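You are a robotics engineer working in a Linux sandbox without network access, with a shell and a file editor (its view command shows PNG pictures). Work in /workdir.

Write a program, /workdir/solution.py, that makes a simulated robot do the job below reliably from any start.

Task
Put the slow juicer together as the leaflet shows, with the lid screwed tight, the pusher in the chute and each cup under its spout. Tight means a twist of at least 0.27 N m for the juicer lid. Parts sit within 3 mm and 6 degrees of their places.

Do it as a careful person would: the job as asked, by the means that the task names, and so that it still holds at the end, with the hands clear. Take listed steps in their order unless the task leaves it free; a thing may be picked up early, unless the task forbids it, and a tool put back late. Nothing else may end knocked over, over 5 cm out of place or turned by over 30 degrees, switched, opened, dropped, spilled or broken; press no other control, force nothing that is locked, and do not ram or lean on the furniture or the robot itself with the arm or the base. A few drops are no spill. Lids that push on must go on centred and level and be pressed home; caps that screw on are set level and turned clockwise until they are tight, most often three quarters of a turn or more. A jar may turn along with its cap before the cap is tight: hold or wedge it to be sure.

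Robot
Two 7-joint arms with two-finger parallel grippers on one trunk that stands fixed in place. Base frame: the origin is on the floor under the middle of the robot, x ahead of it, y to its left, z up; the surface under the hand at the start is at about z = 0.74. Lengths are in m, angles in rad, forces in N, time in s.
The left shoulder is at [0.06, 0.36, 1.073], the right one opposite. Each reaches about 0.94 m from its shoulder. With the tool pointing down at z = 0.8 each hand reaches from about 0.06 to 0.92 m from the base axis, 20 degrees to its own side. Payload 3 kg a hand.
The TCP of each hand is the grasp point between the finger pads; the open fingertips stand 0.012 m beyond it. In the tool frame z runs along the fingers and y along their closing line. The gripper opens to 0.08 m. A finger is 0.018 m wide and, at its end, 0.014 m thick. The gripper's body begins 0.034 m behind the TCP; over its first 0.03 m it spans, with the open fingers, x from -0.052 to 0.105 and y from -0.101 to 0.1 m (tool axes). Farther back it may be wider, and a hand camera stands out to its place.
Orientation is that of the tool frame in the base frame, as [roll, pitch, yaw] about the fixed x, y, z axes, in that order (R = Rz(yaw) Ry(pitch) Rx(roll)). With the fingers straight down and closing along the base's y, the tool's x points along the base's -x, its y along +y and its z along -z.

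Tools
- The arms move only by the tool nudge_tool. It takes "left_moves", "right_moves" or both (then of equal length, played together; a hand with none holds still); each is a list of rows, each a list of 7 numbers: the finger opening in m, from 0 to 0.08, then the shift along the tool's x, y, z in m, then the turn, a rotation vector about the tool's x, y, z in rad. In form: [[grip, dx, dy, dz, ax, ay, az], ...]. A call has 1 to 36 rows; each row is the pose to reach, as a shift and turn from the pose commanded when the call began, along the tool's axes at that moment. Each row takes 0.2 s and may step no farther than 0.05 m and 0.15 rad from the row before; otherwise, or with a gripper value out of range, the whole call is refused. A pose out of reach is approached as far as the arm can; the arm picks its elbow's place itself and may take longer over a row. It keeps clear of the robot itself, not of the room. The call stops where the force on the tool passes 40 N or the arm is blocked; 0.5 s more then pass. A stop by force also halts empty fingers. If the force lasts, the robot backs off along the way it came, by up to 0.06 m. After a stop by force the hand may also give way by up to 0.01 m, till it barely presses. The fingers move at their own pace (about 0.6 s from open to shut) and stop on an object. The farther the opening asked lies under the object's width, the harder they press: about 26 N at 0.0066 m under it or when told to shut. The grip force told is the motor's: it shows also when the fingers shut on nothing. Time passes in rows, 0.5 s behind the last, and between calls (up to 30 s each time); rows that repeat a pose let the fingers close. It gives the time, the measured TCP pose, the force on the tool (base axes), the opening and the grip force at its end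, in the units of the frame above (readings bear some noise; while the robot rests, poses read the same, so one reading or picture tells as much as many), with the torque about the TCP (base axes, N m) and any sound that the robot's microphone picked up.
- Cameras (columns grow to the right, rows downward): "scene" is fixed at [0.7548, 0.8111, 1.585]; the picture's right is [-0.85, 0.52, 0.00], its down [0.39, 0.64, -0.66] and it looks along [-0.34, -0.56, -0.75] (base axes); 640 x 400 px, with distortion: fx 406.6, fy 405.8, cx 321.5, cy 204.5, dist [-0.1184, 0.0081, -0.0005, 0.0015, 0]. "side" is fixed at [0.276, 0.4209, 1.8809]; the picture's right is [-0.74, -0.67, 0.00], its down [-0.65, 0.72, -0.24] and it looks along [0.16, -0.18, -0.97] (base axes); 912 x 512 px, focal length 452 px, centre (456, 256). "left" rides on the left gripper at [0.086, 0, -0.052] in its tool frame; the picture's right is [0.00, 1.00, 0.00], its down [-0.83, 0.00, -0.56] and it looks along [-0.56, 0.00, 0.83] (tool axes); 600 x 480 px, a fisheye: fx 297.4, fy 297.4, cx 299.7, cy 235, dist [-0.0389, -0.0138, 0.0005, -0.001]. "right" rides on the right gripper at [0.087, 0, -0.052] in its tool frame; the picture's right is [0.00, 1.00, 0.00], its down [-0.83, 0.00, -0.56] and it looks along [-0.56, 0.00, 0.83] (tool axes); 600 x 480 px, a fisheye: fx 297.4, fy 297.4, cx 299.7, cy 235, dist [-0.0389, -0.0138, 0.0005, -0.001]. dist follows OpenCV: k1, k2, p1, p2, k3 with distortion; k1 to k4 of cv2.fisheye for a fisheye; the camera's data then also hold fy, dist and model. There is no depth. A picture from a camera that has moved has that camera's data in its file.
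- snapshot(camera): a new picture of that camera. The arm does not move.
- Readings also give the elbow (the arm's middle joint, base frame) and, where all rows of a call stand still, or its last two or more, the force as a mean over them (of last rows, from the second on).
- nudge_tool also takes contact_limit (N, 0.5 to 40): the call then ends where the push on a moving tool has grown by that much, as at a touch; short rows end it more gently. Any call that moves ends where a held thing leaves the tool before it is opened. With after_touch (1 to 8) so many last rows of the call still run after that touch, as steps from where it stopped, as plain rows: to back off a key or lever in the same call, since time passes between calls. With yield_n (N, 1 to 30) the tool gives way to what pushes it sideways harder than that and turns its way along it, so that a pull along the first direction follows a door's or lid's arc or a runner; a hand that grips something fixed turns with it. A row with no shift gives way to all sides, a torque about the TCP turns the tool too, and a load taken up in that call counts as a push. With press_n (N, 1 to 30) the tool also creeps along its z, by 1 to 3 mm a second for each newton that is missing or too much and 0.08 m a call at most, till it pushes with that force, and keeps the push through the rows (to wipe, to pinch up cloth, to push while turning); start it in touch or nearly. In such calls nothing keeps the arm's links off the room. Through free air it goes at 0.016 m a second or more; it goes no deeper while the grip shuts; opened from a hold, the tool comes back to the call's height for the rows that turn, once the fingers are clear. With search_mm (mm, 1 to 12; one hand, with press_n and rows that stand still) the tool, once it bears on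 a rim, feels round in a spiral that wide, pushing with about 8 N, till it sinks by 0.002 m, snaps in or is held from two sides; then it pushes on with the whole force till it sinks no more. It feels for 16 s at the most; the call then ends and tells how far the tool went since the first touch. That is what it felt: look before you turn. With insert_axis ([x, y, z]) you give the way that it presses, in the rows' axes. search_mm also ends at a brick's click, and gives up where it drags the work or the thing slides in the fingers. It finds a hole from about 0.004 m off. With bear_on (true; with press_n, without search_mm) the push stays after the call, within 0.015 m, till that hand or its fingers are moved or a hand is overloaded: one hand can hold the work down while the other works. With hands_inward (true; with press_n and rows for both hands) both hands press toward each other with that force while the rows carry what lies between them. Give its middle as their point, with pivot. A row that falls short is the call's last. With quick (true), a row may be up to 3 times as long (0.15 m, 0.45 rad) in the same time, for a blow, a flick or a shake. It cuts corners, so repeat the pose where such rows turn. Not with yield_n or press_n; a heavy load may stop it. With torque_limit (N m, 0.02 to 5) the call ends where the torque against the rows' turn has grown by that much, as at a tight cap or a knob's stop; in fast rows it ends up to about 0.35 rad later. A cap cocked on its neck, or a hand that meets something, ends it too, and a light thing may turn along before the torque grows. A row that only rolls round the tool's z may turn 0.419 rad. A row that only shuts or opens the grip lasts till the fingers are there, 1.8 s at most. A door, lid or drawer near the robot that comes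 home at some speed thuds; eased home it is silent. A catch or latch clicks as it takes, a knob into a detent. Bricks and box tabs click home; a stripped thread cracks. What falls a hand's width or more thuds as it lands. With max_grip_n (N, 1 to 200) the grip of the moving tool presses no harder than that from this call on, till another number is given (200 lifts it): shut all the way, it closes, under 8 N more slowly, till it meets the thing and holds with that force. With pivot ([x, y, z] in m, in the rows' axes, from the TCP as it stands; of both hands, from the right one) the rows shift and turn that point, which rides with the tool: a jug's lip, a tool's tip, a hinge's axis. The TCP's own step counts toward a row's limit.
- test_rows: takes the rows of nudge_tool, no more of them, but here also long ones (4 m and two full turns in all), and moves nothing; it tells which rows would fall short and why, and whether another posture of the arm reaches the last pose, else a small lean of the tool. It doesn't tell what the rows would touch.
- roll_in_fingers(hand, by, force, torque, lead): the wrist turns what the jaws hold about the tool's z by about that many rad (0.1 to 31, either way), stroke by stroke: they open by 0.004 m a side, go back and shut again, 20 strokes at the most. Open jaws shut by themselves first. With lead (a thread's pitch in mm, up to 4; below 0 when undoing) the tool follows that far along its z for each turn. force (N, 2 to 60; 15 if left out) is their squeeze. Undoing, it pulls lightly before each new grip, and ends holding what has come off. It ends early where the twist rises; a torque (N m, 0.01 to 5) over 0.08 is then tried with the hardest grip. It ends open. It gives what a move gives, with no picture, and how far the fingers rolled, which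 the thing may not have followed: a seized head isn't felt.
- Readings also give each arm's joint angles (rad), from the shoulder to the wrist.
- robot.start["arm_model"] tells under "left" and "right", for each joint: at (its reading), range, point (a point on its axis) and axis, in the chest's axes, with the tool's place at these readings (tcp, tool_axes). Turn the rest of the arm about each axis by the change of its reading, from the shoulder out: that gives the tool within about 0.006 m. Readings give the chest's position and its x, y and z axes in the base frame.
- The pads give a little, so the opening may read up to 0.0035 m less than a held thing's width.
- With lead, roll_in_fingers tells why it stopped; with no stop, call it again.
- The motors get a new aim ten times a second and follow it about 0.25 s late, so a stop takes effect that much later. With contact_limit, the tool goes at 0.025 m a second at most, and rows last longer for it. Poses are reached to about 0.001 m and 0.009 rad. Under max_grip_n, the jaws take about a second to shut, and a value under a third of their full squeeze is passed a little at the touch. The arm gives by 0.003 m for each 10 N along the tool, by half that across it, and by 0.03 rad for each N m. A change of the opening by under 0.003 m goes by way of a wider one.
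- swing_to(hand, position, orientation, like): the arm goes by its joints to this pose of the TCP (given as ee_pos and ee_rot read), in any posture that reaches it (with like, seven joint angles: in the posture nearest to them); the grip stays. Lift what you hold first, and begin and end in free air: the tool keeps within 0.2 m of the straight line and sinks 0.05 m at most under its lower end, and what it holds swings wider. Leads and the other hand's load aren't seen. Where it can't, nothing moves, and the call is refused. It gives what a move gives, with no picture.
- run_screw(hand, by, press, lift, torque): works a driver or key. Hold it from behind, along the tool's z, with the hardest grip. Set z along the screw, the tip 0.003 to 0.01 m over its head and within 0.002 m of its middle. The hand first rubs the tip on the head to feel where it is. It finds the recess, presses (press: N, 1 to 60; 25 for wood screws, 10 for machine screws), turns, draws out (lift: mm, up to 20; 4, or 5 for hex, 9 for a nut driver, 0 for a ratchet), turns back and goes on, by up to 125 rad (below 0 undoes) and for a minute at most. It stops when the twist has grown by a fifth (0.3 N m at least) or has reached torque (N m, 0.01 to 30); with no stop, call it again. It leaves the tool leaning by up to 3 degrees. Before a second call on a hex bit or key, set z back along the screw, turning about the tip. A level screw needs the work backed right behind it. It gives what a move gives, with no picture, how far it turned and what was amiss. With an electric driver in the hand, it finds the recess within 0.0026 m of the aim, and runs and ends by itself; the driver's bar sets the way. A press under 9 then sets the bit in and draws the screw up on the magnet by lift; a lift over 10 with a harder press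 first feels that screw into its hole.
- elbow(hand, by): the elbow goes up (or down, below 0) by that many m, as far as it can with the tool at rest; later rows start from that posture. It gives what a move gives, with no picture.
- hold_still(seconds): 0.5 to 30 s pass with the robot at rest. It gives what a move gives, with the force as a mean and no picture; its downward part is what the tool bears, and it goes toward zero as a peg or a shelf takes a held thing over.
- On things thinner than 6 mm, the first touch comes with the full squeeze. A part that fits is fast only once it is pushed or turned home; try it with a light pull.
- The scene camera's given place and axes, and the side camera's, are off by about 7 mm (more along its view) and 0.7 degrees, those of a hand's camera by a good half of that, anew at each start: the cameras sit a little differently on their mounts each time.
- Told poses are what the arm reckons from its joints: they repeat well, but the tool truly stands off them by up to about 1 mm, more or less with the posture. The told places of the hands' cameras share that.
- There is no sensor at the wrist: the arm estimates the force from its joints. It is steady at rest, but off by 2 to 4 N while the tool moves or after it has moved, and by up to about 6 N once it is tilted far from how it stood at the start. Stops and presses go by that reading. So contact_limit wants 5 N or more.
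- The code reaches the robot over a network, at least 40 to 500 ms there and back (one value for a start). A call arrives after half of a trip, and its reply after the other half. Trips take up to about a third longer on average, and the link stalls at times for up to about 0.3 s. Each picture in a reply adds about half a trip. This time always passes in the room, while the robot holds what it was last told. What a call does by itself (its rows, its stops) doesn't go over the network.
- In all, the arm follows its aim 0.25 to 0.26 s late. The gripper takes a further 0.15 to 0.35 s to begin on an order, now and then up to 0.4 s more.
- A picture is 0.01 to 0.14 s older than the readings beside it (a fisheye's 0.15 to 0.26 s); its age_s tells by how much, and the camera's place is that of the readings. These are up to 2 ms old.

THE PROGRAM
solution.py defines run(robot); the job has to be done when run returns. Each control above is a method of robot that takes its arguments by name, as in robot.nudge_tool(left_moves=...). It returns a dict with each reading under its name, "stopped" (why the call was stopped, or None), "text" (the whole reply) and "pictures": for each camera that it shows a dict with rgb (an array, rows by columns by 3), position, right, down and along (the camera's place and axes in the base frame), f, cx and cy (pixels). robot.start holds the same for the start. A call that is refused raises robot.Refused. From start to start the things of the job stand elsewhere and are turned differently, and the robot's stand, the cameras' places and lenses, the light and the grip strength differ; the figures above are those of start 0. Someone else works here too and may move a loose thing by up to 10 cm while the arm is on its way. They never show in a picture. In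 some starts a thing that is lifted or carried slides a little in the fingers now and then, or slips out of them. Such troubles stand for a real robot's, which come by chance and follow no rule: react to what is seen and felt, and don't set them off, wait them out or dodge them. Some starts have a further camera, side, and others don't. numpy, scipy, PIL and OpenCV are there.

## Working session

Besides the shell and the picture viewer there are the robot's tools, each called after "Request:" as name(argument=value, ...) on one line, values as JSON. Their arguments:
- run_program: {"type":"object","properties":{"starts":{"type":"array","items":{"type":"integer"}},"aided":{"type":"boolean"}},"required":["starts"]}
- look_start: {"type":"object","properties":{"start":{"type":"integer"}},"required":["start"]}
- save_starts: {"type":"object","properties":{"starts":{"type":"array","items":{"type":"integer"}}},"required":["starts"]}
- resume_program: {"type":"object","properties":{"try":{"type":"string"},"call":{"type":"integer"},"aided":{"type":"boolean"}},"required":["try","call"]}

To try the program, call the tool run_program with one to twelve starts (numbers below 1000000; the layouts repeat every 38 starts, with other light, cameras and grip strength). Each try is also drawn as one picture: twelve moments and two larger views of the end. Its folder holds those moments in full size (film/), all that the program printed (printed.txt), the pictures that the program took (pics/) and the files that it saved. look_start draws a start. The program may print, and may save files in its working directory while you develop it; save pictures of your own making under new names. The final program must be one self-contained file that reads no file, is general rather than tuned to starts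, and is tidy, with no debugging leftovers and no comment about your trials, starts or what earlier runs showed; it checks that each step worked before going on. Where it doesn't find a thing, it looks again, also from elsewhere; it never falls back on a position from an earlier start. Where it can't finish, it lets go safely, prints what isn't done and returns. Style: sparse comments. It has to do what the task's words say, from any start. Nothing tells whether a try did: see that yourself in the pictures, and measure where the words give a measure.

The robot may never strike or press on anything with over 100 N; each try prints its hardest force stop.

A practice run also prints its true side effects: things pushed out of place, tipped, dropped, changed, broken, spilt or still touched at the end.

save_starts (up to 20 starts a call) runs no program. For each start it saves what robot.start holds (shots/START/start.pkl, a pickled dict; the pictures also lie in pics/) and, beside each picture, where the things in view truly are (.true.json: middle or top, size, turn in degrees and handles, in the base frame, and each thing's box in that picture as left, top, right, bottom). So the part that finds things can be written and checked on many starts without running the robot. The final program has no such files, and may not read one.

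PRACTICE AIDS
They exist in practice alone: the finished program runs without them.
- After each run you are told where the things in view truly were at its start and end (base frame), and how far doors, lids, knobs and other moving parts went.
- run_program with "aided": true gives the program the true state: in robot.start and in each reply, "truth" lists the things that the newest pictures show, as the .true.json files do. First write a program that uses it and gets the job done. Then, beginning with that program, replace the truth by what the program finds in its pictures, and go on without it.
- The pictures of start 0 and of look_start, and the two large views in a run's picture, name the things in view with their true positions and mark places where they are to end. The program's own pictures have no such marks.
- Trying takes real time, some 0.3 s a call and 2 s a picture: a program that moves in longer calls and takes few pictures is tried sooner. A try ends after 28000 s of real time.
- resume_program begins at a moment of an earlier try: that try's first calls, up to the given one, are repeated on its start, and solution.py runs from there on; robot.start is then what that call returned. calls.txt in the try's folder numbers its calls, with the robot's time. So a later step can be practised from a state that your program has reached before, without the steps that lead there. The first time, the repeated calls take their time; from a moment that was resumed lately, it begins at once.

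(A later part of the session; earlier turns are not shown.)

```bash
cd /workdir && cat src/f_*.py
```

```text
# ---------------------------------------------------------------- planning

Thing = namedtuple('Thing', 'shape pose')
Pick = namedtuple('Pick', 'cost arm grip opening width')
Plan = namedtuple('Plan', 'cost pick goal seats')
AREA = (0.33, 0.66)
HEADROOM = 1.38
BERTH = 0.022
SIGHT = np.array([-0.562, 0, 0.827])
CAMERA = np.array([0.0865, 0, -0.052])
QUARTERS = np.arange(20) * np.pi / 10


class Bench:
    """What stands where, and which grips and ways that leaves."""

    def __init__(self, arms):
        self.arms, self.base, self.parts = arms, make_base(), make_parts()
        self.boards, self.leaflets, self.seated, self.keep_free, self.tried = [], [], [], [], []

    def known(self, but=None):
        return [part for part in [self.base] + self.parts if part.pose is not None and part is not but]

    def other(self, arm):
        return self.arms[arm.sign > 0]

    def rest_pose(self, arm):
        y = 0.38 * arm.sign if self.base.pose is None else self.base.pose[1, 3] + 0.48 * arm.sign
        return frame([0.33, y, 1.28], DOWN)

    def gaps(self, points, radii, things):
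        return [(thing.shape.distance(apply(inverse(thing.pose), points)) - radii).min() for thing in things
                if np.linalg.norm(points - thing.pose[:3, 3], axis=1).min() < 0.35]

    def room_gaps(self, points, radii):
        gaps = [(points[:, 2] - radii).min() - TABLE]
        if self.base.pose is not None:
            x, y, _ = (points - self.base.pose[:3, 3]).T
            gaps += [AREA[1] + 0.04 - (np.abs(y) + radii).max(), (np.maximum(0.2 - x, HEADROOM - points[:, 2]) - radii).min()]
        return gaps + self.gaps(points, radii, self.boards + self.leaflets)

    def robot_gaps(self, resting, points, radii):
        """Gaps to the trunk and to the resting arm's upper link and hand."""
        rest = self.rest_pose(resting)
        joints = resting.chain(resting.posture(rest))[1]
        balls = [(along(rest, -0.12)[:3, 3], 0.15)] + [(centre, 0.115) for centre in np.linspace(joints[1], joints[3], 3)]
        gaps = [np.linalg.norm(points - centre, axis=1) - size for centre, size in balls] + [np.hypot(*points[:, :2].T) - 0.1]
        return [(np.array(gaps) - radii).min()]

    def risk(self, arm, pose, tips, part=None, nested=False):
        """Grows as the hand nears other things; infinite where it touches one or the arm does not reach."""
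        if not arm.reaches(pose):
            return np.inf
        (body, radii), tips = arm.bulk(pose), apply(pose, tips)
        others = self.known(part)
        gaps = self.room_gaps(body, radii) + self.gaps(body, radii, others) + self.room_gaps(tips, 0.0)
        gaps += self.robot_gaps(self.other(arm), body, radii)
        gaps += self.gaps(tips, 0.002, [other for other in others if not (nested and other in self.seated)])
        return np.inf if min(gaps) < 0 else np.exp(-np.array(gaps) / 0.01).sum()

    def high_way(self, arm, goal):
        """A way across the table that passes over everything."""
        ways, points = [], np.vstack([HAND, arm.tips()])
        for height in np.arange(0.14, 0.34, 0.02):
            start, end = arm.over(arm.pose, height), arm.over(goal, height)
            if start is not None and end is not None:
                way = arm.sweep(start, end)
                gaps = [gap for pose in way for gap in self.gaps(apply(pose, points), 0.0, self.known(arm.load) + self.leaflets)]
                ways.append((min(gaps + [0.1]), way))
                if ways[-1][0] > BERTH:
                    break
        if not ways:
            raise Trouble('no way was found for the hand')
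        return max(ways, key=lambda way: way[0])[1]

    def least_lift(self, arm, pose):
        """The lift, perhaps below zero, from which upward the hand and its load are clear."""
        points = apply(pose, np.vstack([HAND, arm.tips()]))
        lifts = TABLE + BOARD + 0.018 - points[:, 2].min() + np.arange(0, 0.32, 0.012)
        blocked = np.zeros(len(lifts), bool)
        for thing in self.known(arm.load) + self.leaflets:
            near = points[np.linalg.norm((points - thing.pose[:3, 3])[:, :2], axis=1) < (0.33 if thing in self.leaflets else 0.15)]
            blocked |= (thing.shape.distance(apply(inverse(thing.pose), near + UP * lifts[:, None, None])) < BERTH).any(1)
        return lifts[0] + 0.012 * max(np.flatnonzero(blocked) + 1, default=0)

    def low_way(self, arm, goal):
        """A short way that keeps the load near the table, round things rather than over them; None where there is none."""
        if arm.posture(arm.pose) is None or arm.posture(goal) is None or len(self.known()) <= len(self.parts):
            return None
        direct, offers = arm.sweep(arm.pose, goal), []
        aside = np.cross(UP, goal[:3, 3] - arm.pose[:3, 3])
        for bow in (0, 0.2, -0.2, 0.4, -0.4):
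            way = [shifted(pose, aside * bow * np.sin(np.pi * t)) for t, pose in zip(SHARES, direct)]
            places = np.array([pose[:3, 3] for pose in way])
            if bow and places[:, 0].min() < min(0.36, places[[0, -1], 0].min()) - 0.002:
                continue
            heights = places[:, 2] + [self.least_lift(arm, pose) for pose in way]
            heights[[0, -1]] = np.maximum(heights, places[:, 2])[[0, -1]]
            gone = np.r_[0, np.cumsum(np.linalg.norm(np.diff(places[:, :2], axis=0), axis=1))]
            heights = (heights - 1.5 * np.abs(gone - gone[:, None])).max(1)
            way = [raised(pose, height - pose[2, 3]) for pose, height in zip(way, heights)]
            x, _, z = np.array([(pose @ arm.held)[:3, 3] - self.base.pose[:3, 3] for pose in paced(way) or way]).T
            offers.append((z @ (1 + 10 * np.maximum(x, 0)), way))
        for _, way in sorted(offers, key=lambda offer: offer[0]):
            if all(self.risk(arm, pose, np.zeros((1, 3)), arm.load) < np.inf for pose in way[1:-1]):
                return way
        return None

    def viewpoint(self, arm, point, distance, yaw, pitch, unlike):
        """A tool pose for a picture of the point: as near to the wanted one as there is room for, and unlike these views."""
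        def sameness(R):
            return sum(max(0, 0.55 - np.linalg.norm(R @ SIGHT - view.pose[:3, 2])) for view in unlike)

        tips = finger_points(0.08)
        offers = [(abs(turned) + 2 * abs(tipped) + 8 * back, pointing(yaw + turned, pitch + tipped), distance + back)
                  for turned in (0, 0.4, -0.4, 0.8, -0.8, 1.4, -1.4) for tipped in (0, 0.25, -0.25, 0.5, -0.5, -0.75)
                  for back in (0, 0.04, 0.08, 0.14)]
        for _, R, away in sorted(offers, key=lambda offer: offer[0] + 5 * sameness(offer[1])):
            pose = frame(point - R @ (SIGHT * away + CAMERA), R)
            if apply(pose, tips)[:, 2].min() > TABLE + 0.135 and self.risk(arm, pose, tips) < 0.15:
                return pose
        return None

    def visit_cost(self, arm, pose, opening, part, nested=False):
        """The cost of bringing the hand down to the pose and taking it away again."""
        cost, tips = 0.0, finger_points(opening)
        for stop in (pose, along(pose, -0.05), raised(pose, 0.04)):
            cost += self.risk(arm, stop, tips, part, nested)
            if cost == np.inf:
                return cost
        joints = arm.posture(pose)
        return cost + 0.03 * (joints[6] - arm.limits[6].mean()) ** 2 + 2 * max(0, 1.1 - joints[3]) + 0.3 * abs(joints[4])

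    def grips(self, part, pose):
        """Cost, tool pose in the part's frame, opening and width of the grips that come from above, cheapest first."""
        lies, offers = tilt_of(pose) > 1.1, []
        for lean in np.arange(-26, 27) * 0.12 if lies else np.arange(-6, 7) * 0.18:
            for extra, grip, opening, width in part.grips(lean, QUARTERS + skyward(pose) * (tilt_of(pose) > 0.3), lies):
                _, slant, down = pose[2, :3] @ grip[:3, :3]
                if down < -0.4 and abs(slant) < 0.75:
                    offers.append((extra + (abs(abs(lean) - 0.85) + 3 * abs(slant) if lies else 6 * abs(lean)), grip, opening, width))
        return sorted(offers, key=lambda offer: offer[0])

    def picks(self, part, pose):
        found, bound = [], np.inf
        for cost, grip, opening, width in self.grips(part, pose):
            if cost > bound:
                break
            for arm in self.arms:
                beyond, tool = arm.sign * (self.base.pose[1, 3] - pose[1, 3]), pose @ grip
                if beyond < 0.4 and part.shape.distance(apply(grip, HAND)).min() > 0.006:
                    total = cost + 2 * max(beyond, -0.1) + 15 * max(beyond - 0.2, 0)
                    total += self.visit_cost(arm, tool, opening, part, nested=pose[2, 3] > TABLE + 0.08)
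                    for distance, angle in (gap_between(tool, old) for by, old in self.tried if by is arm):
                        total += 3 * (distance < 0.03 and angle < 0.6)
                    found.append(Pick(total, arm, grip, opening, width))
                    bound = min(bound, total + 2)
        return sorted((pick for pick in found if pick.cost < np.inf), key=lambda pick: pick.cost)

    def seat_of(self, part):
        return self.base.pose @ part.seat

    def near_seat(self, part, within=0.05):
        return np.linalg.norm(part.centre()[:2] - self.seat_of(part)[:2, 3]) < within

    def seat_cost(self, part, pick, tool):
        if part.turns and tilt_of(tool) < np.pi - 0.13:
            return np.inf
        cost = self.visit_cost(pick.arm, raised(tool, part.drop), pick.width + 0.007, part, nested=True)
        cost += self.risk(pick.arm, shifted(tool, part.lead), np.zeros((1, 3)), part)
        cost += 1.5 * self.base.shape.hides(part.seat[None, :3, 3] + part.shape.middle, apply(inverse(self.base.pose) @ tool, CAMERA))[0]
        if part.name == 'lid' and cost < np.inf:
            cost += 0.5 * max(0, 5.3 - pick.arm.clockwise_room(pick.arm.posture(tool)))
        return cost

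    def cheapest(self, part, picks, goals, seats):
        best, costs = Plan(np.inf, None, None, seats), {}
        for pick in picks:
            for goal in goals if pick.cost < best.cost else ():
                tool = goal @ pick.grip
                key = pick.arm.side, (np.round(tool, 3) + 0.0).tobytes()
                if key not in costs:
                    costs[key] = (self.seat_cost(part, pick, tool) if seats else
                                  self.visit_cost(pick.arm, tool, pick.opening, part))
                if pick.cost + costs[key] < best.cost:
                    best = Plan(pick.cost + costs[key], pick, goal, seats)
        return best if best.pick else None

    def free_spots(self, part, room):
        """Level places to put a part down for a fresh grip, the roomiest and nearest first."""
        home = self.base.pose[:3, 3] - [0.1, 0, 0]
        spots = table_grid(home[:2] + [0.06, 0], (0.13, 0.42), 0.02).reshape(-1, 3)
        for board in self.boards:
            outside = (np.abs(apply(inverse(board.pose), spots))[:, :2] - [0.15, 0.13]).max(1)
            spots = (spots + UP * BOARD * (outside < 0)[:, None])[np.abs(outside) > room + 0.012]
        gaps = np.min([other.shape.distance(apply(inverse(other.pose), spots + UP * z))
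                       for other in self.known(part) + self.leaflets for z in (0.003, 0.05)], 0) - room
        for place in self.keep_free:
            gaps = np.minimum(gaps, np.linalg.norm(spots - place, axis=1) - 0.25)
        costs = np.linalg.norm(spots - home, axis=1) + 0.5 * np.linalg.norm(spots - part.centre(), axis=1) - 5 * np.minimum(gaps, 0.09)
        chosen = []
        for k in np.argsort(costs):
            if gaps[k] > 0.025 and all(np.linalg.norm(spots[k] - other) > 0.07 for other in chosen):
                chosen.append(spots[k])
        return chosen[:8]

    def stopovers(self, part, pose):
        """Sets of poses on the table: upright, slanting, and for a fallen part also lying."""
        def slanted(spot, tilt, headings, upper_sides):
            goals = []
            for heading, side in product(headings, upper_sides):
                there = frame(spot) @ spin(heading) @ frame(R=turn([0, tilt, 0])) @ spin(np.pi - side) @ frame(-part.shape.middle)
                there = raised(there, spot[2] - apply(there, points)[:, 2].min())
                if min(self.gaps(apply(there, points), 0.0, self.known(part) + self.leaflets), default=1) > 0.012:
                    goals.append(there)
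            return goals

        points, spots = part.shape.creases[:, :3], self.free_spots(part, part.shape.radius)
        inverted = tilt_of(pose) > 2.4
        for tilt, spot in product((0,) + part.slants, spots):
            yield slanted(spot, tilt, QUARTERS, (0, np.pi) if inverted and part.handles else [skyward(pose)])
        for spot in self.free_spots(part, max(part.shape.radius, part.shape.height / 2)) if tilt_of(pose) > 1.1 else ():
            for heading in np.pi + np.array([0, 0.8, -0.8, 1.6, -1.6]):
                yield slanted(spot, 1.45 if inverted else tilt_of(pose), [heading], QUARTERS if inverted else [skyward(pose)])

    def plan(self, part, pose, picks=None, stops=2, seats=True):
        """The next move for a part: onto its seat, or else to a place from which the seat can be reached."""
        picks = self.picks(part, pose) if picks is None else picks
        if not picks:
            return None
        if seats and tilt_of(pose) < 1.1:
            yaws = np.arange(part.order) * 2 * np.pi / part.order if part.order else QUARTERS
            plan = self.cheapest(part, picks, [self.seat_of(part) @ spin(yaw) for yaw in yaws], True)
            if plan:
                return plan
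        for goals in filter(None, self.stopovers(part, pose)) if stops else ():
            lies = tilt_of(goals[0]) > 1.1
            plan = self.cheapest(part, picks[:30], goals, False) if stops > lies else None
            if plan and (0.1 < tilt_of(plan.goal) < 1.1 or self.plan(part, plan.goal, stops=int(lies))):
                return plan
        return None
```

```bash
cd /workdir && cat src/g_*.py
```

```text
# ---------------------------------------------------------------- the job

SEARCH_ORDER = ('sieve', 'cage', 'lid', 'pulp cup', 'bowl', 'juice cup', 'auger', 'seal', 'pusher')
DITHER = np.array([[0, 0, 0], [0, 0, 0], [1, 0, 0], [-1, 0, 0], [0, 1, 0], [0, -1, 0]]) * 0.0012


class Job(Bench):
    def __init__(self, robot):
        super().__init__([Arm(robot, 'left'), Arm(robot, 'right')])
        self.named = {part.name: part for part in [self.base] + self.parts}
        self.tight, self.fall_place = False, None

    # ------------------------------------------------------------ moving about

    def travel(self, arm, goal):
        """Up, across and down to the goal."""
        other = self.other(arm)
        if not other.parked and other.load is None:
            self.park(other)
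        self.cross(arm, goal)

    def cross(self, arm, goal):
        way = arm.load and self.low_way(arm, goal) or self.high_way(arm, goal)
        arm.play(paced([arm.pose, way[0]]) + paced(way))
        arm.straighten(way[-1])
        arm.move(goal)

    def park(self, arm):
        self.cross(arm, self.rest_pose(arm))
        arm.parked = True

    def look(self, arm):
        return arm.look([self.base] + self.seated)

    def look_at(self, arms, point, distance, yaw, pitch=0.0, unlike=()):
        for arm in arms:
            pose = self.viewpoint(arm, point, distance, yaw, pitch, unlike)
            if pose is not None:
                arm.grip = 0.08
                self.travel(arm, pose)
                return self.look(arm)
        raise Trouble('there is no room to look')

    # ------------------------------------------------------------ finding things

    def find_base(self):
        base, grid = self.base, table_grid((0.56, 0.0), (0.3, 0.45), 0.004)
        for arm, y in zip(self.arms * 2, (0.05, -0.05, 0.25, -0.25)):
            views = [self.look_at([arm], np.array([0.56, y, TABLE]), 0.45, -0.4 * arm.sign)]
            for place in likely_places(base, views, grid, []):
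                poses = [fit(base.shape, frame(place + [x, 0, 0]) @ spin(yaw), views, (8, 7, 6, 5, 4, 3, 3, 2, 2, 1.5, 1),
                             (0.04, 0.04, 0.005, 0.01, 0.01, 0.3)) for yaw in (0, -0.4, 0.4) for x in (0, 0.02, -0.02)]
                pose = max(poses, key=lambda pose: support(base.shape, pose, views))
                if support(base.shape, pose, views) > 0.4:
                    base.pose = frame([*pose[:2, 3], TABLE]) @ spin(yaw_of(pose))
                    return
        raise Trouble('the base was not found')

    def overview(self, arm, ahead=0.0):
        centre = self.base.pose[:3, 3]
        return [self.look_at([arm], centre + [ahead - 0.03, arm.sign * y, 0], 0.36, 0.0, ahead - 0.25) for y in (0.44, 0.28, 0.12)]

    def get_bearings(self):
        """Finds the base, sets each hand camera right by it, and maps the table."""
        self.find_base()
        base, views = self.base, []
        for arm in self.arms:
            wide, top = self.overview(arm), base.pose[:3, 3] + UP * 0.09
            for turned in (0.0, 0.3, -0.3):
                close = [self.look_at([arm], top, distance, arm.sign * (turned - yaw))
                         for yaw, distance in ((-0.5, 0.27), (0.3, 0.21), (1.0, 0.27), (1.7, 0.21))]
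                pose, arm.mount = calibrate(base.shape, base.pose, wide[1:] + close)
                if support(base.shape, pose, close) > 0.5:
                    break
            else:
                raise Trouble(f'the {arm.side} camera could not be set right')
            base.pose = frame([*pose[:2, 3], TABLE]) @ spin(yaw_of(pose))
            wide[0].mount(arm.mount)
            views += wide + close
        centre, wide = base.pose[:3, 3], views[:3] + views[7:10]
        boards = [find_board(wide, centre + [0, y, 0]) for y in (0.3, -0.3)]
        self.boards = [Thing(BOARD_SHAPE, pose) for pose in boards if pose is not None]
        self.leaflets = [Thing(LEAFLET_SHAPE, pose) for pose in [find_leaflet(wide, centre + [0.2, 0, 0])] if pose is not None]
        self.find_missing(views)

    def find_missing(self, views):
        grid = table_grid(self.base.pose[:2, 3] + [0.04, 0], AREA)
        for part in (self.named[name] for name in SEARCH_ORDER):
            if part.pose is None:
                part.pose = search(part, views, [(grid, self.known())])

    def refresh(self, part, views):
        """Follows a loose part that may have been moved or have fallen; True where it was found."""
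        levels, seat = [(table_grid(part.centre()[:2], (0.16, 0.16)), self.known(part))], self.seat_of(part)
        if self.near_seat(part):
            levels += [(table_grid(seat[:2, 3], (0.07, 0.07)) + UP * z, []) for z in part.seat[2, 3] + np.array([0, part.rise - 0.01])]
            pose, other = fit(part.shape, with_yaw(part, seat, views), views), search(part, views, levels)
            if support(part.shape, pose, views) < (SURE if other is None else merit(part, other, views) - 0.05):
                pose = other
        else:
            pose = settled(part, with_yaw(part, fit(part.round, part.pose, views), views), views)
            if min(merit(part, pose, [view]) for view in views) < 0.33 or merit(part, pose, views) < SURE:
                pose = search(part, views, levels)
        if pose is not None:
            part.pose = pose
        return pose is not None

    def inspect(self, part):
        """Close pictures of a loose part from two sides; its pose is brought up to date from them."""
        for ahead in (0.0, 0.12, -0.08, None):
            for _ in range(3 if part.pose is not None else 0):
                centre = part.centre()
                arms = sorted(self.arms, key=lambda arm: np.linalg.norm(arm.shoulder - centre))
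                heading = np.arctan2(*(centre - arms[0].shoulder)[1::-1])
                views = [self.look_at(arms, centre, 0.21, heading - 0.6)]
                views.append(self.look_at(arms, centre, 0.21, heading + 0.6, unlike=views))
                if not self.refresh(part, views):
                    break
                if np.linalg.norm(part.centre() - centre) < 0.03:
                    if part.fell or tilt_of(part.pose) > 1.1:
                        part.pose = which_way_up(part, part.pose, views)
                    self.check_neighbours(part, views)
                    return views
            part.pose = None
            if ahead is not None:
                self.find_missing([view for arm in self.arms for view in self.overview(arm, ahead)])
        raise Trouble(f'the {part.name} was not found')

    def check_neighbours(self, part, views):
        for other in self.parts:
            if other is not part and other not in self.seated and other.pose is not None:
                seen = [view for view in views if view.sees(other.centre())]
                if seen and np.linalg.norm(other.centre() - part.centre()) < 0.26 and merit(other, other.pose, seen) < 0.3:
                    self.refresh(other, views)

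    # ------------------------------------------------------------ taking and putting

    def make_room(self, part):
        """Sets aside a loose neighbour that stands in the way of every grip on the part."""
        loose = [other for other in self.known(part)[1:] if other not in self.seated]
        for other in sorted(loose, key=lambda other: np.linalg.norm(other.centre() - part.centre()))[:4]:
            pose, other.pose = other.pose, None
            helps = self.plan(part, part.pose) is not None
            other.pose = pose
            if helps:
                self.keep_free = [part.centre()]
                self.inspect(other)
                return self.carry(self.take(other, seats=False))

    def take(self, part, seats=True):
        plan = self.plan(part, part.pose, seats=seats)
        if plan is None:
            if seats:
                self.make_room(part)
            raise Trouble(f'the {part.name} was hemmed in')
        _, arm, grip, opening, width = plan.pick
        arm.grip = float(opening)
        self.tried.append((arm, part.pose @ grip))
        self.travel(arm, along(part.pose @ grip, -0.05))
        view = self.look(arm)
        pose = fit(part.shape, part.pose, [view], freedom=(0.003, 0.003, 0.0002, 0.002, 0.002, 0.02))
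        if support(part.shape, pose, [view]) < 0.28 or gap_between(pose, part.pose)[0] > 0.007:
            raise Trouble(f'the {part.name} has moved')
        part.pose, tool = pose, pose @ grip @ frame([0, -arm.squint, 0])
        arm.move(along(tool, -0.035))
        arm.move(tool, contact_limit=10)
        if gap_between(arm.pose, tool)[0] > 0.003:
            raise Trouble(f'the fingers met something on their way to the {part.name}')
        arm.fingers(0.0)
        if not 0.5 * width < arm.width < width + 0.008:
            raise Trouble(f'the fingers missed the {part.name}')
        arm.load, arm.held, self.tried = part, inverse(grip), []
        return plan

    def gauge(self, arm, nested=False):
        """Measures how the load lies in the fingers. Among the other parts little of it may show."""
        part, view = arm.load, self.look(arm)
        slides = [arm.pose @ frame([0, 0, z], turn([0, a, 0])) @ arm.held for z in (0.006, -0.003) for a in (0, 0.15, -0.15, 0.4, -0.4)]
        score, pose = follow(part.shape, arm.pose @ arm.held, slides, view, 0.18 if nested else 0.03,
                             (0.002, 0.001, 0.004, 0.02, 0.15, 0.08), arm.pose[:3, :3])
        if score > 0.3:
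            arm.held = inverse(arm.pose) @ pose
        elif not nested:
            raise Trouble(f'the {part.name} does not show in the fingers')
        view.cover(part.shape, pose)
        return view

    def tool_for(self, arm, goal):
        """The tool pose that puts the load at the goal; a round load may keep its turn."""
        if arm.load.order == 1 or tilt_of(goal) > 1.1:
            return goal @ inverse(arm.held)
        yaw = yaw_of(inverse(goal) @ arm.pose @ arm.held)
        return goal @ spin(yaw - (wrap(yaw, 2 * np.pi / arm.load.order) if arm.load.order else 0)) @ inverse(arm.held)

    def carry(self, plan):
        """Takes the load to its goal and lets go; True where that was its seat and it went in."""
        arm = plan.pick.arm
        part = arm.load
        arm.move(shifted(arm.pose, part.lead if part.is_cup and self.near_seat(part) else UP * 0.018), 0.015)
        for _ in range(3):
            self.travel(arm, shifted(plan.goal @ inverse(arm.held), part.lead if plan.seats else UP * 0.025))
            view = self.gauge(arm)
            pick = plan.pick._replace(grip=inverse(arm.held))
            slid = gap_between(pick.grip, plan.pick.grip)
            if slid[0] < 0.005 and slid[1] < 0.08:
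                arm.squint = np.clip(apply(arm.held, plan.pick.grip[:3, 3])[1], -0.002, 0.002)
                if not plan.seats:
                    return self.put_down(arm, plan.goal, pick.opening)
                if self.insert(arm, view):
                    return self.release(arm)
                plan = self.plan(part, plan.goal, [pick._replace(grip=inverse(arm.held))], seats=False)
            else:
                plan = self.plan(part, part.pose, [pick])
            if plan is None:
                break
        raise Trouble(f'the {part.name} lies badly in the fingers')

    def let_go(self, arm, opening):
        arm.load.pose, arm.load = arm.pose @ arm.held, None
        arm.fingers(opening)

    def put_down(self, arm, goal, opening):
        tool = self.tool_for(arm, goal)
        arm.move(raised(tool, 0.012))
        arm.move(raised(tool, -0.004), 0.002, contact_limit=6)
        self.let_go(arm, opening)
        arm.move(along(arm.pose, -0.05), 0.015)
        return False

    def insert(self, arm, view):
        part = arm.load
        for dither in DITHER:
            for _ in range(3):
                tool = self.tool_for(arm, self.target(part, view))
                hover = raised(tool, part.rise + 0.005)
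                distance, angle = gap_between(hover @ arm.held, arm.pose @ arm.held)
                if distance < 0.0009 and angle < 0.02:
                    break
                arm.move(hover, 0.015)
                view = self.gauge(arm)
            tool = nudged(tool, np.r_[dither, 0, 0, 0])
            if dither.any():
                arm.move(nudged(hover, np.r_[dither, 0, 0, 0]))
            if self.press_home(arm, tool):
                return True
            arm.move(raised(arm.pose, hover[2, 3] - arm.pose[2, 3] + 0.004), 0.015)
            view = self.gauge(arm)
        return False

    def target(self, part, view):
        """The seat, centred on the part that it mates with as this picture shows it."""
        mate, seat = self.named[part.mate], self.seat_of(part)
        mate.pose = fit(mate.shape, mate.pose, [view], (3, 2, 1.5, 1, 1), (0.001, 0.001, 1e-4, 1e-4, 1e-4, 0.002))
        if mate is self.base:
            return self.seat_of(part)
        return frame([*along(mate.pose, mate.shape.height)[:2, 3], seat[2, 3]], seat[:3, :3])

    def press_home(self, arm, tool):
        part = arm.load
        proud = lambda: arm.pose[2, 3] - tool[2, 3]
        arm.move(raised(tool, part.drop or -0.003), 0.004, contact_limit=8)
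        if part.name == 'auger' and 0.003 < proud() < 0.02:
            self.find_key(arm, tool)
        if proud() > 2 * part.drop + 0.0025:
            return False
        self.gauge(arm, nested=True)
        pose = arm.pose @ arm.held
        if tilt_of(pose) > 0.2 or pose[2, 3] > self.seat_of(part)[2, 3] + 2 * part.drop + 0.006:
            return False
        return part.name != 'lid' or self.screw(arm)

    def twist(self, arm, angle, step, **feel):
        """Turns the load about its own axis."""
        axis = frame((arm.pose @ arm.held)[:3, 3])
        count = int(np.ceil(abs(angle) / step))
        return arm.play([axis @ spin(angle * k / count) @ inverse(axis) @ arm.pose for k in range(1, count + 1)], **feel)

    def find_key(self, arm, tool):
        """Turns the auger under a light push till its socket drops over the shaft."""
        start, way = arm.pose[2, 3], -1 if arm.clockwise_room(arm.joints) > 2.8 else 1
        for _ in range(12):
            self.twist(arm, 0.12 * way, 0.04, press_n=6)
            if arm.pose[2, 3] < start - 0.002:
                arm.move(raised(arm.pose, tool[2, 3] - arm.pose[2, 3] - 0.003), 0.004, contact_limit=8)
                return

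    def screw(self, arm):
        """Turns the lid clockwise till it is tight. A lid that binds before it has sunk is cocked, and is undone."""
        firm, start = 0, arm.joints[6]
        for _ in range(30):
            room = arm.clockwise_room(arm.joints) - 0.12
            if room < 0.12:
                self.grip_afresh(arm)
                continue
            if firm:
                stopped = self.twist(arm, -0.06, 0.03, press_n=5)
            else:
                stopped = self.twist(arm, -min(room, 2.0), 0.06, press_n=5, torque_limit=0.45)
            firm = firm + 1 if arm.torque[2] > 0.3 or stopped else 0
            if arm.torque[2] > 0.65 or firm > 5:
                break
        if firm and (arm.pose @ arm.held)[2, 3] < self.seat_of(arm.load)[2, 3] - arm.load.sink / 2:
            self.tight = True
            return True
        self.twist(arm, max(0.2, arm.sign * (start - arm.joints[6])) + 0.15, 0.06, press_n=2)
        return False

    def grip_afresh(self, arm):
        part, arm.load = arm.load, None
        arm.fingers(0.08)
        self.twist(arm, 2.5, 0.13)
        arm.fingers(0.0)
        arm.load = part

    def release(self, arm):
        """Lets go, backs off and checks by a picture that the part stayed on its seat."""
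        part = arm.load
        self.let_go(arm, arm.width + 0.007)
        arm.move(raised(arm.pose, 0.06), 0.015)
        seat = frame([*part.pose[:2, 3], self.seat_of(part)[2, 3] - part.sink]) @ spin(yaw_of(part.pose))
        perches = [nudged(seat, np.r_[0, 0, 0.008, tilt]) for tilt in 0.18 * np.array([[0, 0, 0], [1, 0, 0], [-1, 0, 0], [0, 1, 0], [0, -1, 0]])]
        score, part.pose = follow(part.shape, seat, perches, self.look(arm), 0.18, (0.002, 0.002, 0.001, 0.02, 0.02, 0.03))
        return score > 0.28 and self.in_place(part, part.pose)

    def in_place(self, part, pose, play=0.003):
        off = inverse(raised(self.seat_of(part), -part.sink)) @ pose
        turned = wrap(yaw_of(off), 2 * np.pi / part.order) if part.order else 0.0
        return np.hypot(*off[:2, 3]) < (0.0035 if part.is_cup else 0.006) and abs(off[2, 3]) < play and max(tilt_of(off), abs(turned)) < 0.1

    # ------------------------------------------------------------ the whole

    def recover(self):
        """Leaves the hands empty and clear of the work."""
        for arm in self.arms:
            part = arm.load
            if part is not None and arm.width < 0.0012:
                self.let_go(arm, 0.02)
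                part.pose = raised(self.seat_of(part), part.rise) if self.near_seat(part, 0.08) else frame([*part.centre()[:2], TABLE])
                part.fell, self.fall_place = True, part.centre()
            elif part is not None and self.in_place(part, arm.pose @ arm.held, 0.007):
                self.release(arm)
            elif part is not None:
                pick = Pick(0.0, arm, inverse(arm.held), min(0.08, arm.width + 0.025), arm.width)
                arm.move(raised(arm.pose, 0.02))
                plan = self.plan(part, part.pose, [pick], seats=False)
                goal = plan.goal if plan else part.pose
                self.travel(arm, raised(goal @ pick.grip, 0.03))
                self.put_down(arm, goal, pick.opening)
            elif not arm.parked and arm.pose[2, 3] < TABLE + 0.13:
                arm.fingers(max(arm.grip, arm.width + 0.01))
                arm.move(along(arm.pose, -0.04), 0.015)

    def attempt(self, part):
        self.recover()
        views = self.inspect(part)
        if part.fell:
            part.fell = False
            struck = [cup for cup in self.seated if cup.is_cup and min(
                np.linalg.norm((place - cup.centre())[:2]) for place in (part.centre(), self.fall_place)) < 0.16]
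            if struck:
                self.seated = [other for other in self.seated if other not in struck]
                return False
        if self.near_seat(part, 0.01):
            self.target(part, views[-1])
            if self.in_place(part, part.pose) and (self.tight or not part.sink):
                return True
        plan = self.take(part)
        if part.sink and self.in_place(part, part.pose, 0.007) and self.screw(plan.pick.arm):
            return self.release(plan.pick.arm)
        return self.carry(plan)

    def left_to_do(self):
        return [part for part in self.parts if part not in self.seated]

    def assemble(self):
        self.get_bearings()
        tries = Counter()
        while self.left_to_do():
            part = self.left_to_do()[0]
            tries[part] += 1
            if tries[part] > (14 if part.pose is not None else 2):
                raise Trouble(f'the {part.name} could not be put in its place')
            try:
                if self.attempt(part):
                    self.seated.append(part)
                    tries[part] = 0
            except Trouble as trouble:
                print(f'{part.name}: {trouble}')


def run(robot):
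    job = Job(robot)
    try:
        job.assemble()
    except Trouble as trouble:
        print(f'Stopped: {trouble}. Not done:', ', '.join(part.name for part in job.left_to_do()))
    for step in (job.recover, *(lambda arm=arm: job.park(arm) for arm in job.arms)):
        try:
            step()
        except Trouble as trouble:
            print(f'While clearing the hands: {trouble}')
```

```bash
cd /workdir && cat dev/build.py dev/debug.py dev/show.py dev/pics.py dev/util.py dev/lg.sh /tmp/ed.py; ls runs | tail -30; ls dev; df -h /workdir | tail -1
```

```text
"""build.py [final] | [resume RUN PART] [stop PART]"""
import sys, glob, pickle, base64, zlib
a=sys.argv[1:]
s=''.join(open(f).read() for f in sorted(glob.glob('/workdir/src/*.py')))
if 'final' not in a:
    n,state,start=0,'',''
    if 'resume' in a:
        run,part=a[a.index('resume')+1:][:2]
        n,st=pickle.load(open(f'/workdir/runs/{run}/states.pkl','rb'))[part]
        state=base64.b64encode(zlib.compress(pickle.dumps(st))).decode()
        s0=pickle.load(open(f'/workdir/shots/{int(run.split("start")[1])%38}/start.pkl','rb'))
        start=base64.b64encode(zlib.compress(pickle.dumps({**{k:s0[k] for k in ('arm_model','chest position','chest axes')},'pictures':{c:{k:s0['pictures'][c][k] for k in ('position','right','down','along')} for c in ('left','right')}}))).decode()
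        print('resume',run,'call',n)
    stop=a[a.index('stop')+1] if 'stop' in a else ''
    s+=f'\nDROPS = {a[a.index("drop")+1].split(",") if "drop" in a else []!r}\n'
    s+=f'\nRESUME_CALL, RESUME_STATE, START, STOP_AFTER = {n}, {state!r}, {start!r}, {stop!r}\n'+open('/workdir/dev/debug.py').read()
open('/workdir/solution.py','w').write(s); compile(s,'s','exec'); print(len(s.split('\n')),'lines')


# ================= debugging harness (development only)
import pickle, time, base64, traceback, zlib
np.set_printoptions(suppress=True, linewidth=200, precision=3)
TN = {'base': 'slow juicer base', 'bowl': 'juicer bowl', 'cage': 'wiper cage', 'sieve': 'sieve basket', 'seal': 'shaft seal', 'lid': 'juicer lid'}
class D:
    n = RESUME_CALL; clock = 0.0; depth = 0; truth = {}; events = []; job = None; log = None; states = {}; pic = 0; sup = 0; last = None; calls = []; scores = []
def say(*a):
    print('%3d %5.0f' % (D.n, D.clock), '  ' * D.depth, *a, file=D.log, flush=True)
def mm(v): return np.round(np.array(v) * 1000, 1)
def ps(T): return 'p%s t%.1f y%.0f' % (mm(T[:3, 3] - [0, 0, TABLE]), np.degrees(tilt_of(T)), np.degrees(yaw_of(T)))
def tl(T): return 'p%s lean%.0f y%.0f' % (np.round(mm(T[:3, 3] - [0, 0, TABLE])), 180 - np.degrees(tilt_of(T)), np.degrees(yaw_of(T @ frame(R=DOWN))))
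def err(part, pose=None):
    pose = part.pose if pose is None else pose
    if pose is None: return 'None'
    t = D.truth.get(TN.get(part.name, part.name)); s = ps(pose)
    if t: s += ' | err%s true t%s y%s' % (np.round(mm(part.centre(pose) - t['centre'])), t['tilt'], t['yaw'])
    return s
class Spy:
    def __init__(s, robot): s._r = robot; s.start = robot.start; s.Refused = robot.Refused
    def __getattr__(s, name):
        f = getattr(s._r, name)
        def call(**k):
            D.n += 1
            try: r = f(**k)
            except s._r.Refused as e:
                say('REFUSED', name, e); raise
            D.clock = r.get('clock', D.clock); D.last = r
            if name == 'snapshot':
                D.pic = D.n
                D.truth = {t['name']: t for t in (r.get('truth') or [])}
            if name != 'snapshot':
                D.calls.append((D.n, name, k, {a: b for a, b in r.items() if a not in ('pictures', 'truth', 'text')}))
            side = k.get('hand') or ('left' if 'left_moves' in k else 'right')
            feel = {a: b for a, b in k.items() if not a.endswith('moves')}
            if name != 'snapshot' and name != 'test_rows' and (r.get('stopped') or (feel and name != 'swing_to' and feel != {'contact_limit': 10})):
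                extra = [l for l in r['text'].split('\n') if 'sound' in l or 'heard' in l]
                say('.', name if name != 'nudge_tool' else '', feel if name == 'nudge_tool' else np.round(np.array(r[side + '_joint angles']) - k.get('like', 0), 2), 'z%.1f' % ((r[side + '_ee_pos'][2] - TABLE) * 1000), 'F', r[side + '_ft_force'], 'T', r[side + '_ft_torque'], 'w', r[side + '_gripper_width'], (r.get('stopped') or '').replace('the force on the tool changed by as much as was asked', 'CONTACT').split(';')[0][:110], *extra)
            elif name == 'nudge_tool':
                extra = [l for l in r['text'].split('\n') if 'sound' in l or 'heard' in l or 'short' in l]
                if extra: say('.', *extra)
            return r
        return call
def trace(cls, name, after=None, before=None):
    f = getattr(cls, name)
    def g(*a, **k):
        if before: before(*a, **k)
        D.depth += bool(before)
        try: r = f(*a, **k)
        except Trouble as t:
            if not hasattr(t, 'told'): say('TROUBLE in', name, t, 'sup %.2f' % D.sup); t.told = 1
            raise
        finally: D.depth -= bool(before)
        if after: after(r, *a, **k)
        return r
    setattr(cls, name, g)
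def event(kind, view, part, pose):
    D.events.append(dict(kind=kind, pic=view.pic, side=view.side, tool=view.tool, opening=view.opening, mount=inverse(view.told) @ view.pose, name=part.name, pose=pose))
    pickle.dump(D.events, open('events.pkl', 'wb'))
def state(job):
    return dict(poses={p.name: p.pose for p in job.named.values()}, seated=[p.name for p in job.seated], boards=[b.pose for b in job.boards], leaflets=[b.pose for b in job.leaflets],
                arms=[dict(camera=a.camera, mount=a.mount, grip=a.grip, parked=a.parked) for a in job.arms])
def on_assemble(job, part):
    if getattr(D, 'part', None) is not part:
        say('=====', part.name); D.states[part.name] = (D.n, state(job)); pickle.dump(D.states, open('states.pkl', 'wb'))
    D.part = part
def on_look(view, arm, *a):
    view.pic, view.side = D.pic, arm.side
def on_bearings(r, job):
    for p in job.named.values(): say(p.name, err(p))
    for b in job.boards + job.leaflets: say('sheet', ps(b.pose))
    for a in job.arms: say('mount', mm(a.mount[:3, 3]), mm(turn_of(a.mount[:3, :3])))
def on_inspect(views, job, part):
    say('seen', part.name, err(part), 'merit', [round(float(merit(part, part.pose, [v])), 2) for v in views])
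    for v in views: event('inspect', v, part, part.pose)
def on_plan(plan, job, part, pose, *a, **k):
    D.plans -= 1
    if D.plans == 0: say('plan', None if plan is None else ('%.1f' % plan.cost, plan.pick.arm.side, tl(pose @ plan.pick.grip), 'seat' if plan.seats else 'RELAY ' + ps(plan.goal), tl(plan.goal @ plan.pick.grip)))
def pre_plan(*a, **k): D.plans += 1
D.plans = 0
_support = support
def support(*a):
    D.sup = _support(*a); return D.sup
def on_take(plan, job, part, *a, **k):
    D.grip = plan.pick.grip; arm = plan.pick.arm
    say('took', part.name, ps(part.pose), 'pre %.2f' % D.sup, 'w %.1f' % (arm.width * 1000), 'q', np.round(arm.joints, 2))
def follow(shape, expected, others, view, margin, freedom, axes=np.eye(3)):
    poses = [fit(shape, expected, [view], (3, 2, 1.5, 1, 1), freedom, axes)]
    poses += [fit(shape, pose, [view], (10, 8, 6, 4, 3, 2, 1.5, 1, 1), freedom, axes) for pose in [expected] + others]
    scores = np.array([support(shape, pose, [view]) for pose in poses])
    best = scores.argmax() if scores.max() > scores[0] + margin else 0
    D.scores = 's0 %.2f max %.2f k%d' % (scores[0], scores.max(), best)
    return scores[best], poses[best]
def on_gauge(view, job, arm, nested=False):
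    part = arm.load; pose = arm.pose @ arm.held; d = arm.held @ D.grip
    say('gaugeN' if nested else 'gauge', err(part, pose), 'slid', mm(apply(arm.held, D.grip[:3, 3])), mm(turn_of(d[:3, :3])).round(), D.scores, 'w %.1f' % (arm.width * 1000))
    event('gauge', view, part, pose)
def on_target(T, job, part, view):
    say('target', mm(T[:2, 3]), 'base', mm(job.base.pose[:2, 3]))
def on_sits(r, job, arm):
    part = D.part
    say('sits', r, err(part), 'off seat', mm(part.pose[:3, 3] - job.seat_of(part)[:3, 3]), D.scores)
    event('sits', D.view, part, part.pose)
def keep_view(view, arm, *a): on_look(view, arm); D.view = view
trace(Arm, 'look', keep_view)
trace(Job, 'attempt', None, on_assemble)
trace(Job, 'get_bearings', on_bearings)
trace(Job, 'find_base', lambda r, job: say('base', err(job.base)))
trace(Job, 'inspect', on_inspect)
trace(Job, 'refresh', lambda r, job, part, views: say('refresh', part.name, r, err(part)))
trace(Job, 'plan', on_plan, pre_plan)
trace(Job, 'take', on_take)
trace(Job, 'gauge', on_gauge)
trace(Job, 'target', on_target)
trace(Job, 'release', on_sits)
trace(Job, 'press_home', lambda r, job, arm, tool: say('pressed', r, 'proud %.1f' % ((arm.pose[2, 3] - tool[2, 3]) * 1000)))
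for _n in ('carry', 'put_down', 'insert', 'recover', 'make_room', 'screw', 'find_key', 'grip_afresh'):
    if hasattr(Job, _n): trace(Job, _n, None, (lambda *a, _n=_n, **k: say(_n)) if _n in ('put_down', 'make_room', 'grip_afresh') else None)
if RESUME_STATE:
    def restore(job):
        s = pickle.loads(zlib.decompress(base64.b64decode(RESUME_STATE)))
        for n, T in s['poses'].items(): job.named[n].pose = T
        job.seated = [job.named[n] for n in s['seated']]
        job.boards = [Thing(BOARD_SHAPE, T) for T in s['boards']]; job.leaflets = [Thing(LEAFLET_SHAPE, T) for T in s['leaflets']]
        for a, d in zip(job.arms, s['arms']): a.__dict__.update(d)
    Job.get_bearings = restore
if DROPS:
    _play = Arm.play; rng = np.random.default_rng(); dropped = set()
    def play(arm, poses, **feel):
        part = arm.load
        if part is not None and len(poses) > 7 and not feel and part.name not in dropped and (DROPS == ['all'] or part.name.split()[0] in DROPS):
            z = np.array([(T @ arm.held)[2, 3] - TABLE for T in poses]); ks = np.flatnonzero(z > 0.07)
            if len(ks):
                dropped.add(part.name); k = min(int(rng.choice(ks)), 33); rows = []
                for i, pose in enumerate(poses[:k + 2]):
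                    step = inverse(arm.pose) @ pose
                    rows.append([arm.grip if i < k - 1 else min(0.08, arm.width + 0.008), *step[:3, 3].tolist(), *turn_of(step[:3, :3]).tolist()])
                rows += [rows[-1]] * 2
                if np.linalg.norm(rows[-1][4:]) < 3:
                    say('DROP', part.name, ps(poses[k] @ arm.held))
                    arm.read(arm.robot.nudge_tool(**{arm.side + '_moves': rows[:36]}))
                    return _play(arm, [raised(arm.pose, 0.02), raised(arm.pose, 0.03)] + [raised(arm.pose, 0.03)] * 4)
        return _play(arm, poses, **feel)
    Arm.play = play
    _attempt = Job.attempt; fails = Counter()
    def go_on(job, part):
        fails[part.name] += 1
        if fails[part.name] > 8 or part.pose is None and fails[part.name] > 1:
            say('GIVEN UP', part.name)
            if part.name in ('bowl', 'cage', 'lid'): raise KeyboardInterrupt
            job.recover(); job.parts.remove(part); return False
        if _attempt(job, part): fails[part.name] = 0; return True
    Job.attempt = go_on
_run = run
def run(robot):
    D.log = open('log.txt', 'w'); t0 = time.time()
    spy = Spy(robot)
    if START:
        s0 = pickle.loads(zlib.decompress(base64.b64decode(START))); spy.start = {**s0, **spy.start, 'pictures': s0['pictures']}
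    try: _run(spy)
    except KeyboardInterrupt: pass
    except Exception:
        say(traceback.format_exc()); raise
    pickle.dump(D.calls, open('calls.pkl', 'wb'))
    say('END real %.0f cpu %.0f' % (time.time() - t0, time.process_time()))
"""show.py RUN kind name|pic... -> v/a.png"""
from util import *
exec(src('d'))
PARTS={p.name:p for p in make_parts()+[make_base()]}
def events(run): return pickle.load(open(f'/workdir/runs/{run}/events.pkl','rb'))
def pic_file(run,n):
    calls=[int(l.split()[0]) for l in open(f'/workdir/runs/{run}/calls.txt') if 'snapshot' in l]
    files=sorted((f for f in glob.glob(f'/workdir/runs/{run}/pics/*.png') if not f.split('/')[-1].startswith('000')),key=lambda f:int(f.split('/')[-1].split('_')[0]))
    return dict(zip(calls[::-1],files[::-1]))[n]
def view_of(run,e):
    pic=load(pic_file(run,e['pic'])); v=View(pic,e['tool'],e['opening'],e['mount']); v.pic=pic; return v
if __name__=='__main__':
    run=sys.argv[1]; ims=[]; seen=set()
    for e in events(run):
        if (str(e['pic']) in sys.argv[2:] or (e['kind'] in sys.argv[2:] and (e['name'] in sys.argv[2:] or len(sys.argv)==3))) and e['pic'] not in seen:
            seen.add(e['pic']); v=view_of(run,e); im=overlay(v,[(PARTS[e['name']].shape,e['pose'])],size=400,pad=25)
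            cv2.putText(im,f"{e['pic']} {e['kind']}",(3,12),0,0.45,(255,255,0),1); ims.append(im)
    mont(ims[:12],min(len(ims),3 if len(ims)<10 else 4),'/workdir/v/a.png')
"""pics.py RUN call call ... -> v/a.png"""
from show import *
ims=[]
for a in sys.argv[1:]:
    if 'start' in a: run=a; continue
    im=cv2.imread(pic_file(run,int(a)))[::-1,::-1].copy(); cv2.putText(im,f'{run} {a}',(3,14),0,0.5,(255,255,0),1); ims.append(im)
mont(ims,min(len(ims),3 if len(ims)>4 else 2),'/workdir/v/a.png')
import sys, glob, pickle, json, time
sys.path.insert(0,'/workdir/dev')
from geo import load, runpics
from mont import mont
def src(*names):
    return '\n'.join(open(f).read() for n in names for f in sorted(glob.glob(f'/workdir/src/{n}*.py')))
exec(src('a','b','c'))
# camera in the tool frame, from the start readings
def cam_in_tool(side,start):
    s=pickle.load(open(f'/workdir/shots/{start}/start.pkl','rb')); p=s['pictures'][side]
    T=frame(s[side+'_ee_pos'],Rotation.from_euler('xyz',s[side+'_ee_rot']).as_matrix())
    return inverse(T)@frame(p['position'],np.array([p[k] for k in ('right','down','along')]).T)
def mkview(pic,start,opening=0.08,mount=np.eye(4)):
    side='left' if 'left' in pic['file'] else 'right'
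    told=frame(pic['position'],np.array([pic[k] for k in ('right','down','along')]).T)
    v=View(pic,told@inverse(cam_in_tool(side,start)),opening,mount); v.pic=pic; v.side=side
    return v
def overlay(v,items,size=470,pad=10,whole=False):
    es=[(v.project(apply(T,e[0])),e[2]) for S,T in items for e in [v.edges(S,T)]]
    uv=np.vstack([e[0] for e in es]); w=np.concatenate([e[1] for e in es])
    if whole or len(uv)==0: lo=np.zeros(2); k=size/600; sz=(size,int(size*0.8))
    else: lo=uv.min(0)-pad; k=size/(uv.max(0)+pad-lo).max(); sz=(size,size)
    rgb=np.float32(v.pic['rgb'])*(0.6+0.4*v.free[...,None])
    im=cv2.warpAffine(rgb,np.array([[k,0,-k*lo[0]],[0,k,-k*lo[1]]]),sz,flags=cv2.INTER_CUBIC); im=(255*(np.clip(im,0,255)/255.)**0.75).astype(np.uint8)[:,:,::-1].copy()
    for u,ww in zip((uv-lo)*k,w): cv2.circle(im,(int(round(u[0]*8)),int(round(u[1]*8))),6,(0,255,0) if ww>0.5 else (255,120,0),-1,cv2.LINE_AA,3)
    return np.ascontiguousarray(im[::-1,::-1])
def vec(T): return np.round(np.r_[T[:3,3],turn_of(T[:3,:3])]*1000,1)
np.set_printoptions(suppress=True,linewidth=200,precision=3)
#!/bin/bash
# lg.sh RUN FROM N
sed -n "/$2/,\$p" /workdir/runs/$1/log.txt | grep -v "target\|pressed True\|gauge\|'press_n\|contact_limit': [68]\|  seen\| took" | sed 's/t0.0 //g; s/  */ /g' | cut -c1-170 | head -${3:-30}
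def sub(f, a, b, n=1):
    p=f'/workdir/{f}'; s=open(p).read(); assert s.count(a)>=1, ('missing', f, a); assert n==0 or s.count(a)==n, ('count', s.count(a), a); open(p,'w').write(s.replace(a,b))
def between(f, a, b, new):
    p=f'/workdir/{f}'; s=open(p).read(); i=s.index(a); j=s.index(b,i) if b else len(s); open(p,'w').write(s[:i]+new+s[j:])
012_start8
013_start0
013_start11
013_start13
013_start14
013_start15
013_start17
013_start18
013_start2
013_start4
013_start5
013_start7
013_start9
014_start0
014_start1
014_start10
014_start11
014_start13
014_start18
014_start19
014_start5
015_start10
015_start13
015_start2
015_start7
016_start11
017_start10
017_start13
017_start2
017_start7
ba.py
build.py
cal1.py
col.py
debug.py
e1.py
e2.py
e3.py
e4.py
e5.py
e5h.py
e6.py
e7.py
eyes003.pkl
fit0.py
geo.py
h1.py
joint.pkl
joint.py
lay.py
lg.sh
lib0.py
mont.py
old_solution.py
pics.py
s1.py
scan.py
shape1.pkl
shape1.py
shapes.py
show.py
t_cal.py
t_fall.py
t_find.py
t_flip.py
t_look.py
t_plan.py
t_probe.py
t_way.py
t_why.py
util.py
/dev/vda        252G  3.2G   79G   4% /
```

```bash
cd /workdir/dev && python3 pics.py 017_start2 378 381 391 && grep -n "sieve" ../runs/017_start2/log.txt | cut -c1-200 | tail -22
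```

```text
8: 50    62  sieve p[461.3  99.6  10.7] t0.0 y-1 | err[ 1.  1. -0.] true t0 y-40.0
154:359   598  ===== sieve
155:365   606    refresh sieve True p[461.3  99.4  10.7] t0.0 y-8 | err[ 1.  0. -0.] true t0 y-40.0
156:365   606    seen sieve p[461.3  99.4  10.7] t0.0 y-8 | err[ 1.  0. -0.] true t0 y-40.0 merit [0.73, 0.71]
158:371   617    took sieve p[461.3  99.3  10.8] t0.0 y-8 pre 0.76 w 3.7 q [ 0.57  0.31 -0.06  2.4   0.04  0.43 -0.61]
159:372   618    DROP sieve p[529.4  35.9  87.8] t0.1 y-16
160:374   623    TROUBLE in carry the sieve slipped out of the fingers sup 0.76
161:381   632    refresh sieve False p[546.2  18.9   0. ] t0.0 y0 | err[ 5. -9. -6.] true t51 y-40.0
162:410   678    refresh sieve False p[ 791.9 -180.8   19.1] t36.4 y-32 | err[ 273. -209.    6.] true t51 y-40.0
163:454   747    TROUBLE in inspect the sieve was not found sup 0.34
```

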